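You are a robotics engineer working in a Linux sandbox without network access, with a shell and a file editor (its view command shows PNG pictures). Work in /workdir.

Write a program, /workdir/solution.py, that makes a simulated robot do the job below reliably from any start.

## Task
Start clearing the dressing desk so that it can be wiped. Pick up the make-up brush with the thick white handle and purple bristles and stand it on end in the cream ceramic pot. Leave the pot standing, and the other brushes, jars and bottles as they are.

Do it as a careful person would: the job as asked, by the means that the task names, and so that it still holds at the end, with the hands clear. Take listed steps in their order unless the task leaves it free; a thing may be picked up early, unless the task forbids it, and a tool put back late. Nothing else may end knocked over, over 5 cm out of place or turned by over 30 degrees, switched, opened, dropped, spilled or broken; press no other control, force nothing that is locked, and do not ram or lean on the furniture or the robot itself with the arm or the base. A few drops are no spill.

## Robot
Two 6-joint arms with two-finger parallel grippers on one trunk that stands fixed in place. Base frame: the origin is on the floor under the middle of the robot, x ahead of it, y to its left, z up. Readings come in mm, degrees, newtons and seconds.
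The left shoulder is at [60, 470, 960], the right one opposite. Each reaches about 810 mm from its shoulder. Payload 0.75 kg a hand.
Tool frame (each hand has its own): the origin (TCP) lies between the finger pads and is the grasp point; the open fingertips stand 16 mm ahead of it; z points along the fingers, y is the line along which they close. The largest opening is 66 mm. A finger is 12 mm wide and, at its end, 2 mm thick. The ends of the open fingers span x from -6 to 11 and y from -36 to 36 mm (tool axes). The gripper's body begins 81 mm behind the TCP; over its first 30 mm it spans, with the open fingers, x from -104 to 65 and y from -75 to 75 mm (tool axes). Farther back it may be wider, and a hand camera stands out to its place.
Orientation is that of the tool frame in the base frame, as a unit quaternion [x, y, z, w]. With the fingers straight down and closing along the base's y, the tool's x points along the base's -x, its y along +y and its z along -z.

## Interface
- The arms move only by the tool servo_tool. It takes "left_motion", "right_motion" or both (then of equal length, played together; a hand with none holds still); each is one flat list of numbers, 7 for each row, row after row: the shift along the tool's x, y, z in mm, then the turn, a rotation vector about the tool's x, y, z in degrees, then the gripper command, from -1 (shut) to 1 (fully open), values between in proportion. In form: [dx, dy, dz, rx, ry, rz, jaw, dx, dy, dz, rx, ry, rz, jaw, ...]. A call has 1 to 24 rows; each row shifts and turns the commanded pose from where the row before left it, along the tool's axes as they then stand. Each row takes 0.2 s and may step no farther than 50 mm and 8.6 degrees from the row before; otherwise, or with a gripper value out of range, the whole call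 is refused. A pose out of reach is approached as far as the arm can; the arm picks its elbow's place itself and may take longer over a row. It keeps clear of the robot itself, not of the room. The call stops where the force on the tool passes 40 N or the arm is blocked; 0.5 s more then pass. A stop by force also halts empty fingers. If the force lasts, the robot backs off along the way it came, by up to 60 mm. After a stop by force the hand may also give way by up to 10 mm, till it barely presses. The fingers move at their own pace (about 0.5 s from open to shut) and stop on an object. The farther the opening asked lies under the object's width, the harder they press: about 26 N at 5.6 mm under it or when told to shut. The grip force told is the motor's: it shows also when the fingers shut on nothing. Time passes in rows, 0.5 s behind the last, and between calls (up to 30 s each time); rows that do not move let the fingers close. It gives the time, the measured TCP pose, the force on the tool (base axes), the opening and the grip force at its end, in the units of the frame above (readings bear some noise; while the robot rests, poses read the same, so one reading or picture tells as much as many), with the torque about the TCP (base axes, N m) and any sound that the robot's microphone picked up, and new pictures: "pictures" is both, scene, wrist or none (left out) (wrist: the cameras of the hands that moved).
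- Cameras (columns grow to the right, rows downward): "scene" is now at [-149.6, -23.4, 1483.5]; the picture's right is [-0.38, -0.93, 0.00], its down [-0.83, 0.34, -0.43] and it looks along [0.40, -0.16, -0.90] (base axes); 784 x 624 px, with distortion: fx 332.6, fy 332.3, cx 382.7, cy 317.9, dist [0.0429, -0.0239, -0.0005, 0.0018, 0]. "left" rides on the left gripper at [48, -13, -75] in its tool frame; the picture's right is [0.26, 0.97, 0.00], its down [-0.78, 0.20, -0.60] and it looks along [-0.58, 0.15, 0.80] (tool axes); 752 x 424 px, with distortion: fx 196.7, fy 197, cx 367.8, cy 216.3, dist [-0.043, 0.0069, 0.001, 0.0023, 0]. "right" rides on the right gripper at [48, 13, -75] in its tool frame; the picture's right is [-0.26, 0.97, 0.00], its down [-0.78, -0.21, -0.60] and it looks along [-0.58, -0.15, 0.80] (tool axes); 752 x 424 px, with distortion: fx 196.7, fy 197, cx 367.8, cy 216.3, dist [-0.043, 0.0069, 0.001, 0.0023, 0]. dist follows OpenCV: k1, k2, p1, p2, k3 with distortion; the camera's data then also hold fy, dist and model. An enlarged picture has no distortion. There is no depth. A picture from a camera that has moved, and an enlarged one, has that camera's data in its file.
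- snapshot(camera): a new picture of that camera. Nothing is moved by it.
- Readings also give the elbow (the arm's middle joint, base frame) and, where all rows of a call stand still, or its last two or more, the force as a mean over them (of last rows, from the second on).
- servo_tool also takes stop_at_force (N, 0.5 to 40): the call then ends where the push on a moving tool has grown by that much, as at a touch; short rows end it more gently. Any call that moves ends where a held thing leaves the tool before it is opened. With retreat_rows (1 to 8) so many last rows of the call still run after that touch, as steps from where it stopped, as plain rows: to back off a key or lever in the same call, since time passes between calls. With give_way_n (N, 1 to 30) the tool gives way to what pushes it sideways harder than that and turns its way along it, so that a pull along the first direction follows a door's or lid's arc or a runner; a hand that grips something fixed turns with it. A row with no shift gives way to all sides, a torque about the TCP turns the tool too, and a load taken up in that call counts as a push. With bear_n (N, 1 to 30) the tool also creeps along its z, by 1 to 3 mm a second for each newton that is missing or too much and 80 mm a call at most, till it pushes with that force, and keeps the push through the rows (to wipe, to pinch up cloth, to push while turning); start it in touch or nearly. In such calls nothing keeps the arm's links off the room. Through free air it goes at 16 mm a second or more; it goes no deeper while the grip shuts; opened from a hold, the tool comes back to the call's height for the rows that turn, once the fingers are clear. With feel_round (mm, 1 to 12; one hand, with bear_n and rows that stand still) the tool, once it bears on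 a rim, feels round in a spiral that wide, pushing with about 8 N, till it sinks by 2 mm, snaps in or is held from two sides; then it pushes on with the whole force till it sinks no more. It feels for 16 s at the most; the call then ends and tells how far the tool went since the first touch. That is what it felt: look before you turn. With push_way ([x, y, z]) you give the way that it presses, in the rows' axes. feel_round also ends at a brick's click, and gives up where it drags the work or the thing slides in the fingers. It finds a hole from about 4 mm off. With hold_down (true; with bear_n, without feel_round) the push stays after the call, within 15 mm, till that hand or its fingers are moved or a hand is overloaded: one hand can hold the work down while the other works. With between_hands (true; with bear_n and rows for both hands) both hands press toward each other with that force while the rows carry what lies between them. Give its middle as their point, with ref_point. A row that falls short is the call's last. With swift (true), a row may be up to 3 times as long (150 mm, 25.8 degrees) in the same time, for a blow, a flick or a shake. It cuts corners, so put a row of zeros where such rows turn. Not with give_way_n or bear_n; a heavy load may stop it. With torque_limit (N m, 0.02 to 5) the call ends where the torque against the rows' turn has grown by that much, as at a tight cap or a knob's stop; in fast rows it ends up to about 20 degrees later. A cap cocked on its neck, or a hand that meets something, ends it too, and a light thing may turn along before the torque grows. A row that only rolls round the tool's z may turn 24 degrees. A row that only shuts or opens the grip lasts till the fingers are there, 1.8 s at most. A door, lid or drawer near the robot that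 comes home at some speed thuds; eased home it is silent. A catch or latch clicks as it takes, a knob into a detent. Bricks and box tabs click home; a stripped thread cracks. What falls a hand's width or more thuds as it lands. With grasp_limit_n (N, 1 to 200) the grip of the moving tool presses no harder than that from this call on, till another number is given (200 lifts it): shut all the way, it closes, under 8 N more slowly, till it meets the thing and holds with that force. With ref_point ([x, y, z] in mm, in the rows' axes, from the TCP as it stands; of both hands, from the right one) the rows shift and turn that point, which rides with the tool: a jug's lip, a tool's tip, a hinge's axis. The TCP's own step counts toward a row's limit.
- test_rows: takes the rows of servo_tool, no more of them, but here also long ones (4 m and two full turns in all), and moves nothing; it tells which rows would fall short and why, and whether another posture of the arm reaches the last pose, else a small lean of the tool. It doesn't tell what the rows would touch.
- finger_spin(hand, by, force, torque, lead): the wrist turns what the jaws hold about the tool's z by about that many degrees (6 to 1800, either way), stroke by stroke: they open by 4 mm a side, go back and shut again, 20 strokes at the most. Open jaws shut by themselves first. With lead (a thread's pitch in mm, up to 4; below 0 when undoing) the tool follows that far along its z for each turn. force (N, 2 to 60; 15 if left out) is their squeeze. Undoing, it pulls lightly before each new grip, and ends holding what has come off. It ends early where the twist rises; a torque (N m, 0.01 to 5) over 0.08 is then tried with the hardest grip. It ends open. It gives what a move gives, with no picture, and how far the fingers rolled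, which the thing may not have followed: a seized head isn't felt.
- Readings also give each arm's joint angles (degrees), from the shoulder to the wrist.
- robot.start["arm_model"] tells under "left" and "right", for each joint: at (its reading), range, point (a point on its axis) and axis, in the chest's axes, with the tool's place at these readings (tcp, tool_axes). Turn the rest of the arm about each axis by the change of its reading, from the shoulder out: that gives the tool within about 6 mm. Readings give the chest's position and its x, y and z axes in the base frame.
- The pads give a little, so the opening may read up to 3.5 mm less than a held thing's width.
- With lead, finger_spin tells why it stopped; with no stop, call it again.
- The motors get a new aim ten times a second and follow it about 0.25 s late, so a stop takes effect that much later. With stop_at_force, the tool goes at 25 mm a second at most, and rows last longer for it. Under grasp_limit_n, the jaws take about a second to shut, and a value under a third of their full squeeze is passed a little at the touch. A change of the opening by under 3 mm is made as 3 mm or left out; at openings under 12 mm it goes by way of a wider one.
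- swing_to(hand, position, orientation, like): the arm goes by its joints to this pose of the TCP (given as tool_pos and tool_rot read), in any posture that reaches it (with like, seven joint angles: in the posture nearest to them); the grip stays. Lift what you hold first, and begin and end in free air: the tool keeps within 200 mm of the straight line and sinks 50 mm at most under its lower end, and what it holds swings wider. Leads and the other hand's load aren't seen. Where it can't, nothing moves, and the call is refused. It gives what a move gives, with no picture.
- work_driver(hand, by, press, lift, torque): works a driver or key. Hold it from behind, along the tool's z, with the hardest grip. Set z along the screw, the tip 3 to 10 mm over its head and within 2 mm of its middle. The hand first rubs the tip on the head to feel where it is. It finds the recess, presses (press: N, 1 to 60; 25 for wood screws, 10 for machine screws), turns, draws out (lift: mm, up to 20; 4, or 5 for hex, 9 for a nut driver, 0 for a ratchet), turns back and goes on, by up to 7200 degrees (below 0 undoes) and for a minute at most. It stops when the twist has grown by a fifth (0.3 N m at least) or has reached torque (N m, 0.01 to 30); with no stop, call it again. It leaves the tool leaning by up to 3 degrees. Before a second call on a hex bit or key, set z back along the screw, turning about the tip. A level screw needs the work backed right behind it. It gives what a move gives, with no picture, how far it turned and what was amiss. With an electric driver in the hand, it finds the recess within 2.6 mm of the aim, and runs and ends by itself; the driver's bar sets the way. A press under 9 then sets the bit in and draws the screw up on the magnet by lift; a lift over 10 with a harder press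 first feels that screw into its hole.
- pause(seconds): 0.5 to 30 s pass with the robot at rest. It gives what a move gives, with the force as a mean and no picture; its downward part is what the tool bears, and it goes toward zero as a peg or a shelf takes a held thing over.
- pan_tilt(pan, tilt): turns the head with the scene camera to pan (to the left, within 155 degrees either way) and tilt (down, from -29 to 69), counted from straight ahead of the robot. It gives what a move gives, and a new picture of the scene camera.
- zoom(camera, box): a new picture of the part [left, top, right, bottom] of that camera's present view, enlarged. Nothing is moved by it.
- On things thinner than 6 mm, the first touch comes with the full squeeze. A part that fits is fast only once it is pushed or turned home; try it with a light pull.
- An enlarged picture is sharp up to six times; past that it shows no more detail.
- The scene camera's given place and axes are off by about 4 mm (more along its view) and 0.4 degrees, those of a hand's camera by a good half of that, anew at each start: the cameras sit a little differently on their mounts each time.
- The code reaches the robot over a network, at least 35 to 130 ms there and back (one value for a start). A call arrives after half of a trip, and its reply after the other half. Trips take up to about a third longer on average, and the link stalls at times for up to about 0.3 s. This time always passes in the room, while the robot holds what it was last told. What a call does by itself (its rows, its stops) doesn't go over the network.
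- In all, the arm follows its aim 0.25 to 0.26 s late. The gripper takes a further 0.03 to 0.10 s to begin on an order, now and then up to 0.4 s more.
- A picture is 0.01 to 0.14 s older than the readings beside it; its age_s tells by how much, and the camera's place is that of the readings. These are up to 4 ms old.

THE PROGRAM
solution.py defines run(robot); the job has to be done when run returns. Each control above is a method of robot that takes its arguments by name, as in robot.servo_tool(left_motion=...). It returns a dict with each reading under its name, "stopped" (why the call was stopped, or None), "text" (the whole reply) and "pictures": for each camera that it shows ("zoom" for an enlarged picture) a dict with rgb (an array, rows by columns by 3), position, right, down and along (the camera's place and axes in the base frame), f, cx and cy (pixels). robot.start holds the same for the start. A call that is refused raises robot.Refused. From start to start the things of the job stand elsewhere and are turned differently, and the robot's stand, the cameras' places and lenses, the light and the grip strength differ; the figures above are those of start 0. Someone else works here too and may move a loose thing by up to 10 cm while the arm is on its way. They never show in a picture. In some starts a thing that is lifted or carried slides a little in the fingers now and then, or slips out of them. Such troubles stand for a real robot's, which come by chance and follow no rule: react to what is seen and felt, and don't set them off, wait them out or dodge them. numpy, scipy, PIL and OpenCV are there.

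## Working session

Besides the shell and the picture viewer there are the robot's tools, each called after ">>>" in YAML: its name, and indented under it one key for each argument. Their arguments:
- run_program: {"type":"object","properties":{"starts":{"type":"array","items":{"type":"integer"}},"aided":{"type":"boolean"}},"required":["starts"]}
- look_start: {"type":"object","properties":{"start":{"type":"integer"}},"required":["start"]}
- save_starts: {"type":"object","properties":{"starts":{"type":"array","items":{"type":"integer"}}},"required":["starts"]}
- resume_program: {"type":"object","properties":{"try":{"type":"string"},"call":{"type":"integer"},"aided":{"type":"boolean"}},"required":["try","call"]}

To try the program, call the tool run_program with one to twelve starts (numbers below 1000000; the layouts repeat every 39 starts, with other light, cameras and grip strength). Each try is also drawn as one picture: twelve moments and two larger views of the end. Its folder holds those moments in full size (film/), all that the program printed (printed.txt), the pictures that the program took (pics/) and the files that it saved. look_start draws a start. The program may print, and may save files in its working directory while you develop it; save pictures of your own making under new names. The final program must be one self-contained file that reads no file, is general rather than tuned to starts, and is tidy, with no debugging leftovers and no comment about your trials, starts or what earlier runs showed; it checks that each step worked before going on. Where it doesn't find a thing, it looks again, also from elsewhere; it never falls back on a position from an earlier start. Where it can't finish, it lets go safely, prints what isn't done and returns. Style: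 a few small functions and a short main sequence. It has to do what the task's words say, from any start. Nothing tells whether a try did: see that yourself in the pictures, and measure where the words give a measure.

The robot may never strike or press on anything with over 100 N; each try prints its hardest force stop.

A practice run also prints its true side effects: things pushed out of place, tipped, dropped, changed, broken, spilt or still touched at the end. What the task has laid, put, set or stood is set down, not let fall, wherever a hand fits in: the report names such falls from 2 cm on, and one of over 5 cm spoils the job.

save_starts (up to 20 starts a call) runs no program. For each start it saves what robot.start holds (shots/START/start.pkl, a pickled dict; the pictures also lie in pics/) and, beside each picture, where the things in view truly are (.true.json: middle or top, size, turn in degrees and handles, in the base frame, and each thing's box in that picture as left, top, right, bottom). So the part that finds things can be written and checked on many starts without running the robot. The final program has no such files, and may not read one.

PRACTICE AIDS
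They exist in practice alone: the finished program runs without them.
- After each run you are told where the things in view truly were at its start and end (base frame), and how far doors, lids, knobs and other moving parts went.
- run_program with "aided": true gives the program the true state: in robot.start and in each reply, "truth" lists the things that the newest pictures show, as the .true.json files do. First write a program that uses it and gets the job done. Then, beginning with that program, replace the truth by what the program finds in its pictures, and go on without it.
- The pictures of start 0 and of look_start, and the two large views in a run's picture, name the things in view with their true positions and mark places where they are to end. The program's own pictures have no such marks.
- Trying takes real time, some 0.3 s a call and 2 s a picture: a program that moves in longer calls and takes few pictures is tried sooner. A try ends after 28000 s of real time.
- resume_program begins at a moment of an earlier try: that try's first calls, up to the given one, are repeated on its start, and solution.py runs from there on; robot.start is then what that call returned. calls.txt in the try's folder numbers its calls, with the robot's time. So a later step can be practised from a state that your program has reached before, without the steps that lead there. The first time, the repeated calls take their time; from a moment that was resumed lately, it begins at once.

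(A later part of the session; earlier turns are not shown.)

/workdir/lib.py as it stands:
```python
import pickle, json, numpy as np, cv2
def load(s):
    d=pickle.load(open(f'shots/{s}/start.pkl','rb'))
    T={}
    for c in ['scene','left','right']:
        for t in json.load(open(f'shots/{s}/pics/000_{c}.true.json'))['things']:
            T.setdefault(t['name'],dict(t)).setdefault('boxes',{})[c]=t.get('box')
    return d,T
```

>>> run_program:
  starts: [100,101,102,103,104,105,106,107]

```text
start 100: the program crashed; ended at 9 s after 8 calls; force stops 0; side effects: none; picture: runs/008_start100/film.png
truly, at the start (base frame, mm): blush brush middle [431.0, -79.0, 757.0], turned 160.0 degrees; brush pot middle [355.0, -216.0, 798.0], turned -179.0 degrees; toner cap middle [468.0, -217.0, 903.0], turned -90.0 degrees; lotion pump middle [483.0, -139.0, 907.0], slid to -0.0 (shut 0.0, open 9.0); face powder jar lid middle [426.0, -16.0, 791.0], turned -100.0 degrees; cleansing balm jar lid middle [448.0, 56.0, 790.0], turned -90.0 degrees; face cream jar lid middle [446.0, 130.0, 793.0], turned -70.0 degrees; powder brush middle [368.0, 100.0, 757.0], turned 120.0 degrees; face powder jar middle [426.0, -16.0, 769.0], turned -100.0 degrees; tissue pack middle [506.0, -462.0, 1144.0], turned -89.0 degrees; cleansing balm jar middle [448.0, 56.0, 767.0], turned -90.0 degrees; foundation cap middle [442.0, 183.0, 804.0], turned -84.0 degrees; eyeliner pen middle [291.0, 49.0, 754.0], turned -34.0 degrees; face cream jar middle [446.0, 130.0, 770.0], turned -70.0 degrees; eyeliner pen cap middle [257.0, 69.0, 754.0], turned -30.0 degrees; lip brush middle [345.0, -67.0, 753.0], turned 153.0 degrees
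truly, at the end (base frame, mm): blush brush middle [431.0, -79.0, 757.0], turned 160.0 degrees; brush pot middle [355.0, -216.0, 798.0], turned -179.0 degrees; toner cap middle [468.0, -217.0, 903.0], turned -90.0 degrees; lotion pump middle [483.0, -139.0, 907.0], slid to -0.0 (shut 0.0, open 9.0); lip balm middle [349.0, 235.0, 757.0], turned -174.0 degrees; eyeliner brush middle [354.0, 283.0, 753.0], turned -37.0 degrees; tissue pack middle [506.0, -462.0, 1144.0], turned -89.0 degrees; lip liner middle [321.0, 190.0, 754.0], turned -173.0 degrees; lip balm cap middle [373.0, 239.0, 757.0], turned -169.0 degrees; toner bottle middle [468.0, -217.0, 827.0], turned -90.0 degrees; eyebrow pencil cap middle [355.0, 377.0, 755.0], turned 54.0 degrees; lip liner cap middle [354.0, 195.0, 754.0], turned -172.0 degrees; foundation cap middle [442.0, 183.0, 804.0], turned -84.0 degrees; eyeshadow brush middle [392.0, 285.0, 755.0], turned 157.0 degrees; eyebrow pencil middle [382.0, 362.0, 755.0], turned 58.0 degrees; eyebrow brush middle [399.0, 219.0, 756.0], turned -85.0 degrees
truly, parts that move: lotion pump slides from 0 (shut) to 9 (open) mm: -0 at the start, -0 to -0 on the way, -0 at the end
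Traceback (most recent call last):
  File "solution.py", line 492, in run
    brush, pot = survey(robot)
                 ~~~~~~^^^^^^^
  File "solution.py", line 385, in survey
    keep("survey", reply["time"], view.picture, tuple(brush), pot)  #DBG
                   ~~~~~^^^^^^^^
KeyError: 'time'

start 101: the program crashed; ended at 8 s after 8 calls; force stops 0; side effects: none; picture: runs/008_start101/film.png
truly, at the start (base frame, mm): blush brush middle [481.0, -28.0, 757.0], turned 160.0 degrees; brush pot middle [269.0, -143.0, 798.0], turned 87.0 degrees; toner cap middle [518.0, -167.0, 903.0], turned -90.0 degrees; lotion pump middle [533.0, -88.0, 907.0], slid to -0.0 (shut 0.0, open 9.0); face powder jar lid middle [476.0, 34.0, 791.0], turned -100.0 degrees; eyeliner pen middle [341.0, 99.0, 754.0], turned -34.0 degrees; eyeliner pen cap middle [307.0, 119.0, 754.0], turned -30.0 degrees; toner bottle middle [518.0, -167.0, 827.0], turned -90.0 degrees; cleansing balm jar lid middle [498.0, 107.0, 790.0], turned -90.0 degrees; face powder jar middle [476.0, 34.0, 769.0], turned -100.0 degrees; powder brush middle [418.0, 150.0, 757.0], turned 120.0 degrees; lip brush middle [395.0, -17.0, 753.0], turned 153.0 degrees; tissue pack middle [556.0, -412.0, 1144.0], turned -89.0 degrees; face cream jar lid middle [496.0, 180.0, 793.0], turned -70.0 degrees; cleansing balm jar middle [498.0, 107.0, 767.0], turned -90.0 degrees; lotion pump bottle middle [531.0, -88.0, 822.0], turned -90.0 degrees
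truly, at the end (base frame, mm): blush brush middle [481.0, -28.0, 757.0], turned 160.0 degrees; brush pot middle [269.0, -143.0, 798.0], turned 87.0 degrees; lip liner middle [371.0, 240.0, 754.0], turned -173.0 degrees; lip balm middle [399.0, 285.0, 757.0], turned -174.0 degrees; eyeliner brush middle [404.0, 333.0, 753.0], turned -37.0 degrees; toner cap middle [518.0, -167.0, 903.0], turned -90.0 degrees; lip liner cap middle [404.0, 245.0, 754.0], turned -172.0 degrees; eyeliner pen cap middle [307.0, 119.0, 754.0], turned -30.0 degrees; lip balm cap middle [423.0, 290.0, 757.0], turned -169.0 degrees; tissue pack middle [556.0, -412.0, 1144.0], turned -89.0 degrees; eyebrow brush middle [449.0, 269.0, 756.0], turned -85.0 degrees; foundation cap middle [492.0, 233.0, 804.0], turned -84.0 degrees; eyebrow pencil cap middle [405.0, 427.0, 755.0], turned 54.0 degrees; eyeshadow brush middle [442.0, 335.0, 755.0], turned 157.0 degrees; eyeliner pen middle [341.0, 99.0, 754.0], turned -34.0 degrees; eyebrow pencil middle [432.0, 412.0, 755.0], turned 58.0 degrees
truly, parts that move: lotion pump slides from 0 (shut) to 9 (open) mm: -0 at the start, -0 to -0 on the way, -0 at the end
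Traceback (most recent call last):
  File "solution.py", line 492, in run
    brush, pot = survey(robot)
                 ~~~~~~^^^^^^^
  File "solution.py", line 385, in survey
    keep("survey", reply["time"], view.picture, tuple(brush), pot)  #DBG
                   ~~~~~^^^^^^^^
KeyError: 'time'

start 102: the program crashed; ended at 9 s after 8 calls; force stops 0; side effects: none; picture: runs/008_start102/film.png
truly, at the start (base frame, mm): blush brush middle [431.0, 21.0, 757.0], turned 160.0 degrees; brush pot middle [261.0, -96.0, 798.0], turned 88.0 degrees; toner cap middle [468.0, -117.0, 903.0], turned -90.0 degrees; tissue pack middle [506.0, -362.0, 1144.0], turned -89.0 degrees; lotion pump middle [483.0, -39.0, 907.0], slid to -0.0 (shut 0.0, open 9.0); toner bottle middle [468.0, -117.0, 827.0], turned -90.0 degrees; face powder jar lid middle [426.0, 84.0, 791.0], turned -100.0 degrees; eyeliner pen middle [291.0, 149.0, 754.0], turned -34.0 degrees; eyeliner pen cap middle [257.0, 169.0, 754.0], turned -30.0 degrees; cleansing balm jar lid middle [448.0, 156.0, 790.0], turned -90.0 degrees; lip brush middle [345.0, 33.0, 753.0], turned 153.0 degrees; lotion pump bottle middle [481.0, -38.0, 822.0], turned -90.0 degrees; face powder jar middle [426.0, 84.0, 769.0], turned -100.0 degrees; powder brush middle [368.0, 200.0, 757.0], turned 120.0 degrees; curtain middle [543.0, 100.0, 1169.0], its own corners [[512.0, 411.0, 762.0], [560.0, -201.0, 762.0], [572.0, -207.0, 1900.0], [517.0, 445.0, 1900.0]], 3% lying open; face cream jar lid middle [446.0, 230.0, 793.0], turned -70.0 degrees
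truly, at the end (base frame, mm): blush brush middle [431.0, 21.0, 757.0], turned 160.0 degrees; brush pot middle [261.0, -96.0, 798.0], turned 88.0 degrees; tissue pack middle [506.0, -362.0, 1144.0], turned -89.0 degrees; lip liner middle [321.0, 290.0, 754.0], turned -173.0 degrees; lip balm middle [349.0, 335.0, 757.0], turned -174.0 degrees; foundation cap middle [442.0, 283.0, 804.0], turned -84.0 degrees; lip liner cap middle [354.0, 295.0, 754.0], turned -172.0 degrees; toner cap middle [468.0, -117.0, 903.0], turned -90.0 degrees; eyeliner pen cap middle [257.0, 169.0, 754.0], turned -30.0 degrees; lip balm cap middle [373.0, 339.0, 757.0], turned -169.0 degrees; eyeliner brush middle [354.0, 383.0, 753.0], turned -37.0 degrees; eyebrow brush middle [399.0, 319.0, 756.0], turned -85.0 degrees; face cream jar lid middle [446.0, 230.0, 793.0], turned -70.0 degrees; eyeliner pen middle [291.0, 149.0, 754.0], turned -34.0 degrees; foundation bottle middle [442.0, 283.0, 777.0], turned -84.0 degrees; powder brush middle [368.0, 200.0, 757.0], turned 120.0 degrees
truly, parts that move: lotion pump slides from 0 (shut) to 9 (open) mm: -0 at the start, -0 to -0 on the way, -0 at the end
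Traceback (most recent call last):
  File "solution.py", line 492, in run
    brush, pot = survey(robot)
                 ~~~~~~^^^^^^^
  File "solution.py", line 385, in survey
    keep("survey", reply["time"], view.picture, tuple(brush), pot)  #DBG
                   ~~~~~^^^^^^^^
KeyError: 'time'

start 103: the program crashed; ended at 9 s after 8 calls; force stops 0; side effects: none; picture: runs/008_start103/film.png
truly, at the start (base frame, mm): blush brush middle [431.0, -29.0, 757.0], turned 160.0 degrees; brush pot middle [241.0, -127.0, 798.0], turned 120.0 degrees; lotion pump middle [483.0, -89.0, 907.0], slid to -0.0 (shut 0.0, open 9.0); tissue pack middle [506.0, -412.0, 1144.0], turned -89.0 degrees; face powder jar lid middle [426.0, 34.0, 791.0], turned -100.0 degrees; cleansing balm jar lid middle [448.0, 106.0, 790.0], turned -90.0 degrees; toner cap middle [468.0, -167.0, 903.0], turned -90.0 degrees; face powder jar middle [426.0, 34.0, 769.0], turned -100.0 degrees; lip brush middle [345.0, -17.0, 753.0], turned 153.0 degrees; lotion pump bottle middle [481.0, -88.0, 822.0], turned -90.0 degrees; eyeliner pen middle [291.0, 99.0, 754.0], turned -34.0 degrees; powder brush middle [368.0, 150.0, 757.0], turned 120.0 degrees; cleansing balm jar middle [448.0, 106.0, 767.0], turned -90.0 degrees; face cream jar lid middle [446.0, 180.0, 793.0], turned -70.0 degrees; eyeliner pen cap middle [257.0, 119.0, 754.0], turned -30.0 degrees; foundation cap middle [442.0, 233.0, 804.0], turned -84.0 degrees
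truly, at the end (base frame, mm): blush brush middle [431.0, -29.0, 757.0], turned 160.0 degrees; brush pot middle [241.0, -127.0, 798.0], turned 120.0 degrees; toner cap middle [468.0, -167.0, 903.0], turned -90.0 degrees; tissue pack middle [506.0, -412.0, 1144.0], turned -89.0 degrees; lip liner middle [321.0, 240.0, 754.0], turned -173.0 degrees; lip balm middle [349.0, 285.0, 757.0], turned -174.0 degrees; lip liner cap middle [354.0, 245.0, 754.0], turned -172.0 degrees; eyeliner brush middle [354.0, 333.0, 753.0], turned -37.0 degrees; foundation cap middle [442.0, 233.0, 804.0], turned -84.0 degrees; lip balm cap middle [373.0, 289.0, 757.0], turned -169.0 degrees; eyebrow brush middle [399.0, 269.0, 756.0], turned -85.0 degrees; eyeliner pen cap middle [257.0, 119.0, 754.0], turned -30.0 degrees; eyeshadow brush middle [392.0, 335.0, 755.0], turned 157.0 degrees; lotion pump middle [483.0, -89.0, 907.0], slid to -0.0 (shut 0.0, open 9.0); toner bottle middle [468.0, -167.0, 827.0], turned -90.0 degrees; face cream jar lid middle [446.0, 180.0, 793.0], turned -70.0 degrees
truly, parts that move: lotion pump slides from 0 (shut) to 9 (open) mm: -0 at the start, -0 to -0 on the way, -0 at the end
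Traceback (most recent call last):
  File "solution.py", line 492, in run
    brush, pot = survey(robot)
                 ~~~~~~^^^^^^^
  File "solution.py", line 385, in survey
    keep("survey", reply["time"], view.picture, tuple(brush), pot)  #DBG
                   ~~~~~^^^^^^^^
KeyError: 'time'

start 104: the program crashed; ended at 10 s after 8 calls; force stops 0; side effects: none; picture: runs/008_start104/film.png
truly, at the start (base frame, mm): blush brush middle [531.0, -79.0, 757.0], turned 160.0 degrees; brush pot middle [468.0, -201.0, 798.0], turned -142.0 degrees; eyeliner pen cap middle [357.0, 69.0, 754.0], turned -30.0 degrees; eyeliner pen middle [391.0, 49.0, 754.0], turned -34.0 degrees; face powder jar lid middle [526.0, -16.0, 791.0], turned -100.0 degrees; powder brush middle [468.0, 99.0, 757.0], turned 120.0 degrees; cleansing balm jar lid middle [548.0, 56.0, 790.0], turned -90.0 degrees; lotion pump middle [583.0, -139.0, 907.0], slid to -0.0 (shut 0.0, open 9.0); lip brush middle [445.0, -67.0, 753.0], turned 153.0 degrees; face powder jar middle [526.0, -16.0, 769.0], turned -100.0 degrees; face cream jar lid middle [546.0, 130.0, 793.0], turned -70.0 degrees; lip liner middle [421.0, 190.0, 754.0], turned -173.0 degrees; cleansing balm jar middle [548.0, 56.0, 767.0], turned -90.0 degrees; foundation cap middle [542.0, 183.0, 804.0], turned -84.0 degrees; lip liner cap middle [454.0, 195.0, 754.0], turned -172.0 degrees; face cream jar middle [546.0, 130.0, 770.0], turned -70.0 degrees
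truly, at the end (base frame, mm): blush brush middle [531.0, -79.0, 757.0], turned 160.0 degrees; brush pot middle [468.0, -201.0, 798.0], turned -142.0 degrees; lip liner middle [421.0, 190.0, 754.0], turned -173.0 degrees; eyeliner brush middle [454.0, 283.0, 753.0], turned -37.0 degrees; lip balm middle [449.0, 235.0, 757.0], turned -174.0 degrees; toner cap middle [568.0, -217.0, 903.0], turned -90.0 degrees; eyebrow pencil cap middle [455.0, 377.0, 755.0], turned 54.0 degrees; lip liner cap middle [454.0, 195.0, 754.0], turned -172.0 degrees; lip balm cap middle [473.0, 239.0, 757.0], turned -169.0 degrees; pencil drawer middle [350.0, 391.0, 691.0], slid to 68.0 (shut 0.0, open 190.0); eyebrow pencil middle [482.0, 362.0, 755.0], turned 58.0 degrees; eyeliner pen cap middle [357.0, 69.0, 754.0], turned -30.0 degrees; eyebrow brush middle [499.0, 219.0, 756.0], turned -85.0 degrees; eyeshadow brush middle [492.0, 285.0, 755.0], turned 157.0 degrees; lotion pump middle [583.0, -139.0, 907.0], slid to -0.0 (shut 0.0, open 9.0); foundation cap middle [542.0, 183.0, 804.0], turned -84.0 degrees
truly, parts that move: lotion pump slides from 0 (shut) to 9 (open) mm: -0 at the start, -0 to -0 on the way, -0 at the end; pencil drawer slides from 0 (shut) to 190 (open) mm: 68 at the start, 68 to 68 on the way, 68 at the end
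Traceback (most recent call last):
  File "solution.py", line 492, in run
    brush, pot = survey(robot)
                 ~~~~~~^^^^^^^
  File "solution.py", line 385, in survey
    keep("survey", reply["time"], view.picture, tuple(brush), pot)  #DBG
                   ~~~~~^^^^^^^^
KeyError: 'time'

start 105: the program crashed; ended at 9 s after 8 calls; force stops 0; side effects: none; picture: runs/008_start105/film.png
truly, at the start (base frame, mm): blush brush middle [481.0, -29.0, 757.0], turned 160.0 degrees; brush pot middle [411.0, -166.0, 798.0], turned -126.0 degrees; toner cap middle [518.0, -167.0, 903.0], turned -90.0 degrees; lotion pump middle [533.0, -89.0, 907.0], slid to -0.0 (shut 0.0, open 9.0); eyeliner pen cap middle [307.0, 119.0, 754.0], turned -30.0 degrees; tissue pack middle [556.0, -412.0, 1144.0], turned -89.0 degrees; eyeliner pen middle [341.0, 99.0, 754.0], turned -34.0 degrees; face powder jar lid middle [476.0, 34.0, 791.0], turned -100.0 degrees; toner bottle middle [518.0, -167.0, 827.0], turned -90.0 degrees; powder brush middle [418.0, 150.0, 757.0], turned 120.0 degrees; lip brush middle [395.0, -17.0, 753.0], turned 153.0 degrees; cleansing balm jar lid middle [498.0, 106.0, 790.0], turned -90.0 degrees; face powder jar middle [476.0, 34.0, 769.0], turned -100.0 degrees; face cream jar lid middle [496.0, 180.0, 793.0], turned -70.0 degrees; lotion pump bottle middle [531.0, -88.0, 822.0], turned -90.0 degrees; lip liner middle [371.0, 240.0, 754.0], turned -173.0 degrees
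truly, at the end (base frame, mm): blush brush middle [481.0, -29.0, 757.0], turned 160.0 degrees; brush pot middle [411.0, -166.0, 798.0], turned -126.0 degrees; lip liner middle [371.0, 240.0, 754.0], turned -173.0 degrees; lip balm middle [399.0, 285.0, 757.0], turned -174.0 degrees; toner cap middle [518.0, -167.0, 903.0], turned -90.0 degrees; eyeliner brush middle [404.0, 333.0, 753.0], turned -37.0 degrees; lip liner cap middle [404.0, 245.0, 754.0], turned -172.0 degrees; lip balm cap middle [423.0, 289.0, 757.0], turned -169.0 degrees; tissue pack middle [556.0, -412.0, 1144.0], turned -89.0 degrees; eyeliner pen cap middle [307.0, 119.0, 754.0], turned -30.0 degrees; foundation cap middle [492.0, 233.0, 804.0], turned -84.0 degrees; eyebrow brush middle [449.0, 269.0, 756.0], turned -85.0 degrees; eyebrow pencil cap middle [405.0, 427.0, 755.0], turned 54.0 degrees; eyeshadow brush middle [442.0, 335.0, 755.0], turned 157.0 degrees; eyebrow pencil middle [432.0, 412.0, 755.0], turned 58.0 degrees; eyeliner pen middle [341.0, 99.0, 754.0], turned -34.0 degrees
truly, parts that move: lotion pump slides from 0 (shut) to 9 (open) mm: -0 at the start, -0 to -0 on the way, -0 at the end
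Traceback (most recent call last):
  File "solution.py", line 492, in run
    brush, pot = survey(robot)
                 ~~~~~~^^^^^^^
  File "solution.py", line 385, in survey
    keep("survey", reply["time"], view.picture, tuple(brush), pot)  #DBG
                   ~~~~~^^^^^^^^
KeyError: 'time'

start 106: the program crashed; ended at 8 s after 8 calls; force stops 0; side effects: none; picture: runs/008_start106/film.png
truly, at the start (base frame, mm): blush brush middle [481.0, -78.0, 757.0], turned 160.0 degrees; brush pot middle [369.0, -201.0, 798.0], turned 99.0 degrees; toner cap middle [518.0, -217.0, 903.0], turned -90.0 degrees; eyeliner pen middle [341.0, 49.0, 754.0], turned -34.0 degrees; tissue pack middle [556.0, -462.0, 1144.0], turned -89.0 degrees; eyeliner pen cap middle [307.0, 69.0, 754.0], turned -30.0 degrees; face powder jar lid middle [476.0, -16.0, 791.0], turned -100.0 degrees; cleansing balm jar lid middle [498.0, 57.0, 790.0], turned -90.0 degrees; powder brush middle [418.0, 100.0, 757.0], turned 120.0 degrees; face cream jar lid middle [496.0, 130.0, 793.0], turned -70.0 degrees; foundation cap middle [492.0, 183.0, 804.0], turned -84.0 degrees; lotion pump middle [533.0, -138.0, 907.0], slid to -0.0 (shut 0.0, open 9.0); face powder jar middle [476.0, -16.0, 769.0], turned -100.0 degrees; cleansing balm jar middle [498.0, 57.0, 767.0], turned -90.0 degrees; lip liner middle [371.0, 190.0, 754.0], turned -173.0 degrees; face cream jar middle [496.0, 130.0, 770.0], turned -70.0 degrees
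truly, at the end (base frame, mm): blush brush middle [481.0, -78.0, 757.0], turned 160.0 degrees; brush pot middle [369.0, -201.0, 798.0], turned 99.0 degrees; toner cap middle [518.0, -217.0, 903.0], turned -90.0 degrees; lip balm middle [399.0, 235.0, 757.0], turned -174.0 degrees; eyeliner brush middle [404.0, 283.0, 753.0], turned -37.0 degrees; lip liner middle [371.0, 190.0, 754.0], turned -173.0 degrees; eyebrow pencil cap middle [405.0, 377.0, 755.0], turned 54.0 degrees; lip balm cap middle [423.0, 240.0, 757.0], turned -169.0 degrees; lip liner cap middle [404.0, 195.0, 754.0], turned -172.0 degrees; lotion pump middle [533.0, -138.0, 907.0], slid to -0.0 (shut 0.0, open 9.0); eyebrow pencil middle [432.0, 362.0, 755.0], turned 58.0 degrees; eyebrow brush middle [449.0, 219.0, 756.0], turned -85.0 degrees; eyeshadow brush middle [442.0, 285.0, 755.0], turned 157.0 degrees; foundation cap middle [492.0, 183.0, 804.0], turned -84.0 degrees; tissue pack middle [556.0, -462.0, 1144.0], turned -89.0 degrees; toner bottle middle [518.0, -217.0, 827.0], turned -90.0 degrees
truly, parts that move: lotion pump slides from 0 (shut) to 9 (open) mm: -0 at the start, -0 to -0 on the way, -0 at the end; pencil drawer slides from 0 (shut) to 190 (open) mm: 68 at the start, 68 to 68 on the way, 68 at the end
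Traceback (most recent call last):
  File "solution.py", line 492, in run
    brush, pot = survey(robot)
                 ~~~~~~^^^^^^^
  File "solution.py", line 385, in survey
    keep("survey", reply["time"], view.picture, tuple(brush), pot)  #DBG
                   ~~~~~^^^^^^^^
KeyError: 'time'

start 107: the program crashed; ended at 9 s after 8 calls; force stops 0; side effects: none; picture: runs/008_start107/film.png
truly, at the start (base frame, mm): blush brush middle [531.0, -79.0, 757.0], turned 160.0 degrees; brush pot middle [349.0, -224.0, 798.0], turned 84.0 degrees; eyeliner pen cap middle [357.0, 69.0, 754.0], turned -30.0 degrees; eyeliner pen middle [391.0, 49.0, 754.0], turned -34.0 degrees; powder brush middle [468.0, 99.0, 757.0], turned 120.0 degrees; face powder jar lid middle [526.0, -16.0, 791.0], turned -100.0 degrees; cleansing balm jar lid middle [548.0, 56.0, 790.0], turned -90.0 degrees; lip liner middle [421.0, 190.0, 754.0], turned -173.0 degrees; face cream jar lid middle [546.0, 130.0, 793.0], turned -70.0 degrees; lip brush middle [445.0, -67.0, 753.0], turned 153.0 degrees; foundation cap middle [542.0, 183.0, 804.0], turned -84.0 degrees; toner cap middle [568.0, -217.0, 903.0], turned -90.0 degrees; face powder jar middle [526.0, -16.0, 769.0], turned -100.0 degrees; lip liner cap middle [454.0, 195.0, 754.0], turned -172.0 degrees; lotion pump middle [583.0, -139.0, 907.0], slid to -0.0 (shut 0.0, open 9.0); cleansing balm jar middle [548.0, 56.0, 767.0], turned -90.0 degrees
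truly, at the end (base frame, mm): blush brush middle [531.0, -79.0, 757.0], turned 160.0 degrees; brush pot middle [349.0, -224.0, 798.0], turned 84.0 degrees; lip liner middle [421.0, 190.0, 754.0], turned -173.0 degrees; lip balm middle [449.0, 235.0, 757.0], turned -174.0 degrees; eyeliner brush middle [454.0, 283.0, 753.0], turned -37.0 degrees; toner cap middle [568.0, -217.0, 903.0], turned -90.0 degrees; eyebrow pencil cap middle [455.0, 377.0, 755.0], turned 54.0 degrees; lip liner cap middle [454.0, 195.0, 754.0], turned -172.0 degrees; lip balm cap middle [473.0, 239.0, 757.0], turned -169.0 degrees; pencil drawer middle [350.0, 391.0, 691.0], slid to 68.0 (shut 0.0, open 190.0); eyeliner pen cap middle [357.0, 69.0, 754.0], turned -30.0 degrees; eyebrow pencil middle [482.0, 362.0, 755.0], turned 58.0 degrees; eyebrow brush middle [499.0, 219.0, 756.0], turned -85.0 degrees; eyeshadow brush middle [492.0, 285.0, 755.0], turned 157.0 degrees; lotion pump middle [583.0, -139.0, 907.0], slid to -0.0 (shut 0.0, open 9.0); foundation cap middle [542.0, 183.0, 804.0], turned -84.0 degrees
truly, parts that move: lotion pump slides from 0 (shut) to 9 (open) mm: -0 at the start, -0 to -0 on the way, -0 at the end; pencil drawer slides from 0 (shut) to 190 (open) mm: 68 at the start, 68 to 68 on the way, 68 at the end
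Traceback (most recent call last):
  File "solution.py", line 492, in run
    brush, pot = survey(robot)
                 ~~~~~~^^^^^^^
  File "solution.py", line 385, in survey
    keep("survey", reply["time"], view.picture, tuple(brush), pot)  #DBG
                   ~~~~~^^^^^^^^
KeyError: 'time'
```

```bash
cd /workdir && sed -i 's/keep("survey", reply\["time"\]/keep("survey", 0/' dev.py && cp dev.py solution.py && cat fake.py | head -60
```

```text
# kinematic dry run: checks reach, row limits
import numpy as np, dev as D
from lib import load
from scipy.spatial.transform import Rotation as Rot
np.set_printoptions(suppress=True,precision=1,linewidth=200)
class R: pass
r=R(); r.start,T=load(2)
for side in('left','right'):
    a=D.Arm(r,side); q=a.joints(a.pose); print(np.degrees(q),r.start[side+'_joint angles'],abs(a.forward(q)-a.pose).max())
print(D.pointing([0,0,0],-10,50), D.grip_pose(np.zeros(3),D.heading(-20),33,10.5))
```

>>> run_program:
  starts: [100]

```text
start 100: the program ran to its end; ended at 66 s after 56 calls; force stops 0; side effects: none; picture: runs/009_start100/film.png
truly, at the start (base frame, mm): blush brush middle [431.0, -79.0, 757.0], turned 160.0 degrees; brush pot middle [355.0, -216.0, 798.0], turned -179.0 degrees; toner cap middle [468.0, -217.0, 903.0], turned -90.0 degrees; lotion pump middle [483.0, -139.0, 907.0], slid to -0.0 (shut 0.0, open 9.0); face powder jar lid middle [426.0, -16.0, 791.0], turned -100.0 degrees; cleansing balm jar lid middle [448.0, 56.0, 790.0], turned -90.0 degrees; face cream jar lid middle [446.0, 130.0, 793.0], turned -70.0 degrees; powder brush middle [368.0, 100.0, 757.0], turned 120.0 degrees; face powder jar middle [426.0, -16.0, 769.0], turned -100.0 degrees; tissue pack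 middle [506.0, -462.0, 1144.0], turned -89.0 degrees; cleansing balm jar middle [448.0, 56.0, 767.0], turned -90.0 degrees; foundation cap middle [442.0, 183.0, 804.0], turned -84.0 degrees; eyeliner pen middle [291.0, 49.0, 754.0], turned -34.0 degrees; face cream jar middle [446.0, 130.0, 770.0], turned -70.0 degrees; eyeliner pen cap middle [257.0, 69.0, 754.0], turned -30.0 degrees; lip brush middle [345.0, -67.0, 753.0], turned 153.0 degrees
truly, at the end (base frame, mm): blush brush middle [370.0, -219.0, 825.0], turned 29.0 degrees; brush pot middle [355.0, -216.0, 798.0], turned -179.0 degrees; toner cap middle [468.0, -217.0, 903.0], turned -90.0 degrees; lotion pump middle [483.0, -139.0, 907.0], slid to -0.0 (shut 0.0, open 9.0); lip balm middle [349.0, 235.0, 757.0], turned -174.0 degrees; eyeliner brush middle [354.0, 283.0, 753.0], turned -37.0 degrees; tissue pack middle [506.0, -462.0, 1144.0], turned -89.0 degrees; lip liner middle [321.0, 190.0, 754.0], turned -173.0 degrees; toner bottle middle [468.0, -217.0, 827.0], turned -90.0 degrees; lip balm cap middle [373.0, 239.0, 757.0], turned -169.0 degrees; eyebrow pencil cap middle [355.0, 377.0, 755.0], turned 54.0 degrees; lip liner cap middle [354.0, 195.0, 754.0], turned -172.0 degrees; foundation cap middle [442.0, 183.0, 804.0], turned -84.0 degrees; eyeshadow brush middle [392.0, 285.0, 755.0], turned 157.0 degrees; eyebrow pencil middle [382.0, 362.0, 755.0], turned 58.0 degrees; eyebrow brush middle [399.0, 219.0, 756.0], turned -85.0 degrees
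truly, parts that move: lotion pump slides from 0 (shut) to 9 (open) mm: -0 at the start, -0 to -0 on the way, -0 at the end
```

```bash
cd /workdir && cut -c1-150 runs/009_start100/log.txt
```

```text
  1.6 left  [ 240.4   39.7 1060.4] err [0.4 1.2 0.4] [ 0.1 -0.2 -0.1] lag [-0.13, -1.07, -0.01, 0.11, -0.17, -0.09] w 66.1 F [5.2, -19.4, 6.3]
  4.0 left  [ 240.3  290.5 1054.3] err [0.3 0.5 4.3] [ 0.9 -0.9 -0.8] lag [0.15, -0.26, 0.13, -0.16, 0.09, 0.7] w 66.1 F [0.0, -8.7, 4.8]
finger offset [-3.7 -2.6  5.3] 0.86
  5.5 right [ 240.7 -298.4 1064.6] err [ 0.7 -0.9  4.6] [-0.3 -0.5  0.7] lag [0.3, -0.97, 0.93, -0.22, -0.74, -0.1] w 66.1 F [5.9, 7.0, 7.6]
  6.9 right [ 239.3 -290.6 1049.7] err [-0.7 -0.6 -0.3] [-0.5 -0.2 -0.1] lag [0.27, -0.62, 0.47, -0.24, -0.28, 0.18] w 66.1 F [3.0, 9.7, 6.0]
finger offset [0.4 1.3 2.6] 0.78
SURVEY [435.3 -79.4 756.7] [ 94.2 -33.6   0. ] 0.93 [ 356.3 -215.5  845. ] 0.74
 15.9 left  [337.6  22.5 986.7] err [-0.5  1.5  2.8] [0.  0.2 0.2] lag [0.21, 1.08, -0.71, -0.53, 0.08, 0.59] w 23.0 F [-6.7, 14.9, -3.8]
 17.5 left  [378.1 -58.2 863.1] err [ 0.   0.8 -0.8] [ 0.2 -0.2  0.2] lag [0.2, 1.01, -0.69, -0.49, -0.32, 0.34] w 23.0 F [-9.1, 18.2, 2.3]
   brush [427.9 -74.8 753.8] [ 96.4 -26.5   0.3] 0.91 d [-7.2  5.3 -2.9] local [ -6.8  -1.4 125.7] [83.9 -7.6 53.9]
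 19.5 left  [370.  -60.2 801.8] err [ 0.7 -1.5  1. ] [-0.   0.4 -0.1] lag [-0.05, 0.85, -0.3, -0.33, -0.4, 0.15] w 23.0 F [-4.8, 12.6, 4.9]
   brush [431.  -69.4 753.3] [ 96.5 -26.2  -1.3] 0.87 d [ 3.1  5.5 -0.7] local [32.6 -7.3 79.8] [82.7 -0.2 56.2]
 20.9 left  [373.4 -54.  776.9] err [ 0.9 -0.5  1.7] [-0.3  0.2 -0.2] lag [0.09, 1.1, 0.0, -0.32, -0.07, 0.17] w 23.0 F [0.5, -3.8, 4.0]
   brush [432.7 -66.8 753.3] [ 96.6 -25.7   2.1] 0.79 d [1.7 2.6 0.3] local [46.6 -3.4 57.9] [85.1 -0.5 52.5]
 22.5 left  [375.1 -53.6 763.1] err [ 1.2 -2.4  4.8] [-0.2  0.3 -0.2] lag [-0.08, 1.31, 0.6, -0.14, -0.45, -0.12] w 22.4 F [-1.8, -0.8, 10.7]
 24.6 left  [376.4 -54.1 764.7] grip 0 11.8 32.9
 25.6 left  [375.6 -50.8 766.9] err [ -0.8   3.3 -12.8] [ 1.  -0.6  0.7] lag [0.02, -2.2, 0.57, -0.51, -0.19, 0.29] w 11.8 F [5.5, -14.2, -9.8]
 27.0 left  [351.6 -44.6 814.3] err [ 0.2 -0.2  2.9] [-0.2  0.3  0.1] lag [-0.08, -1.8, 0.29, -0.74, 0.18, 0.13] w 11.8 F [8.5, -19.0, -8.6]
 29.4 left  [252.9 -22.9 903.5] err [0.3 1.  1.9] [ 0.3  0.4 -0.2] lag [0.02, -1.61, 0.15, -0.56, -0.63, 0.51] w 11.8 F [1.2, -16.5, -6.2]
 31.4 right [ 279.8 -109.7 1052.8] err [-0.2  0.3 -2.2] [ 0.4  0.  -0.2] lag [-0.26, 0.3, -0.51, 0.53, 0.11, -0.41] w 50.1 F [-4.3, -12.1, -7.1]
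 33.9 right [299.4 -86.7 990.6] err [ 1.4 -0.3 -0.5] [ 0.3 -0.3  0.1] lag [-0.28, 0.32, 0.84, 1.05, -0.46, -0.76] w 50.1 F [1.6, 1.5, 6.2]
   brush [302.7 -55.  908.9] [ 86.4 -38.2  32.7] 0.83 d [-3.3 -7.5 -7.2] local [-35.3  -9.9  75.7] [-73.   -0.3 -68.3]
 35.4 right [309.5 -84.4 959.4] err [-1.1  0.2  0.1] [-0.4  0.2  0.2] lag [-0.22, 0.53, 0.43, 0.42, -0.24, -0.49] w 50.1 F [2.4, 1.9, 6.7]
   brush [300.3 -55.6 906.5] [ 85.8 -37.9  34.7] 0.85 d [-2.5 -0.6 -2.1] local [-16.2  -2.3  52.9] [-69.    2.  -72.3]
 36.8 right [318.2 -77.7 937.8] err [ 0.1 -0.7 -0.9] [ 0.3 -0.1 -0.4] lag [0.2, 0.52, -0.53, 0.07, -0.29, -0.3] w 50.1 F [-8.7, -10.0, 0.5]
   brush [298.6 -56.3 906.6] [ 86.8 -36.9  33.2] 0.86 d [-1.7 -0.7 -0.1] local [ 1.8  0.2 34.7] [-72.3  -0.4 -69.1]
 38.0 right [329.1 -69.8 920.2] err [ 1.8  0.3 -0.2] [-0.1 -0.   0.1] lag [-0.07, 0.29, -0.23, 0.5, -0.07, -0.42] w 50.1 F [-12.0, -10.0, -0.6]
   brush [296.7 -57.8 905.5] [ 86.5 -38.   32.7] 0.84 d [-1.9 -1.6 -1.1] local [18.5 -2.8 20.2] [-70.6  -0.9 -70.8]
 40.5 right [329.4 -71.  919.2] grip 0 11.5 32.9
 42.6 left  [253.5 -22.3 906.7] grip 40 39.8 0.0
 44.2 left  [209.1  -1.5 942.6] err [-0.3  0.3  0.7] [0.2 0.2 0.1] lag [0.12, -1.46, 0.23, -1.12, -0.32, 0.85] w 39.8 F [1.5, -16.4, -6.1]
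 46.6 left  [ 234.9  289.3 1053.1] err [-5.1 -0.7  3.1] [-1.7  0.6 -0.2] lag [1.37, 0.1, -0.29, -1.13, 0.13, 1.44] w 39.8 F [2.7, -9.3, 3.4]
 48.2 right [329.8 -70.9 970.8] err [ 0.4  0.1 -8.4] [0.8 0.3 0.6] lag [0.16, -1.86, -0.39, 0.15, 0.29, -0.03] w 11.5 F [-0.8, -0.5, -8.4]
 51.0 right [ 305.8 -217.1 1003.6] err [-1.  -0.2  1.4] [-0.7  0.3  0.4] lag [0.37, -1.26, 0.27, -0.47, 0.15, 0.19] w 11.5 F [6.2, 12.3, 1.9]
   brush [ 298. -216.  967.] [ 5.9 -1.7 99.8] 0.87 d [-4.   0.3  0.9] local [21.8 -0.  17. ] [-64.5   0.2 -76.4]
   pot [ 356.8 -211.2  849.6] 0.63 foot [-63.6  -3.4  37. ]
 52.2 right [ 338.8 -214.8  990.1] err [-0.1 -2.7 -1.6] [ 0.4 -0.1 -0.2] lag [-0.11, 0.47, -0.85, -0.08, -0.17, -0.61] w 11.5 F [-8.3, -9.3, -1.6]
   brush [ 330.7 -213.7  954. ] [ 4.8 -0.2 99.9] 0.9 d [-0.5  0.6  0.6] local [21.9  0.6 16.2] [-64.1  -0.6 -76.7]
   pot [ 357.1 -213.8  850.9] 0.47 foot [-30.2   0.3  22.7]
 53.5 right [ 361.3 -215.2  988. ] err [-0.9  0.8  0.6] [-0.  -0.   0.2] lag [-0.34, 0.51, -0.78, 0.51, -0.35, -0.92] w 11.5 F [-8.4, -8.6, -1.9]
 55.5 right [ 364.  -216.9  908.2] err [ 1.8 -0.9  0.8] [ 0.1 -0.2  0.2] lag [-0.11, 0.53, 0.44, 0.14, -0.35, -0.04] w 11.5 F [-1.0, 2.4, 6.2]
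 57.5 right [ 361.6 -215.7  874.6] err [-0.6  0.3 -0.8] [ 0.  -0.1 -0.3] lag [-0.19, 0.4, 0.34, 0.37, -0.4, -0.23] w 11.5 F [-0.1, 3.6, 5.4]
 59.7 right [ 362.1 -215.3  874.7] grip 30 30.5 0.1
 61.9 right [ 318.8 -209.2  931.8] err [-1.   2.4  1.4] [-0.3 -0.1 -0.1] lag [-0.07, -1.29, -0.47, 0.56, 0.09, -0.75] w 30.5 F [2.1, 0.2, -8.6]
 63.0 right [ 317.7 -208.   992.7] err [-1.1  1.2  0.9] [-0.2  0.  -0.3] lag [-0.47, -1.21, -0.61, 0.48, 0.1, -0.51] w 30.5 F [0.6, -0.3, -9.2]
 64.6 right [ 239.8 -290.5 1049.9] err [-0.2 -0.5 -0.1] [-0.6 -0.3  0.3] lag [0.18, -0.65, -0.09, 0.62, 0.78, -0.88] w 30.5 F [5.5, 8.4, 3.7]
SURVEY [456.4 190.3 756.7] [51.9 85.5  0. ] 0.6 [ 356.2 -215.5  845. ] 0.72
```

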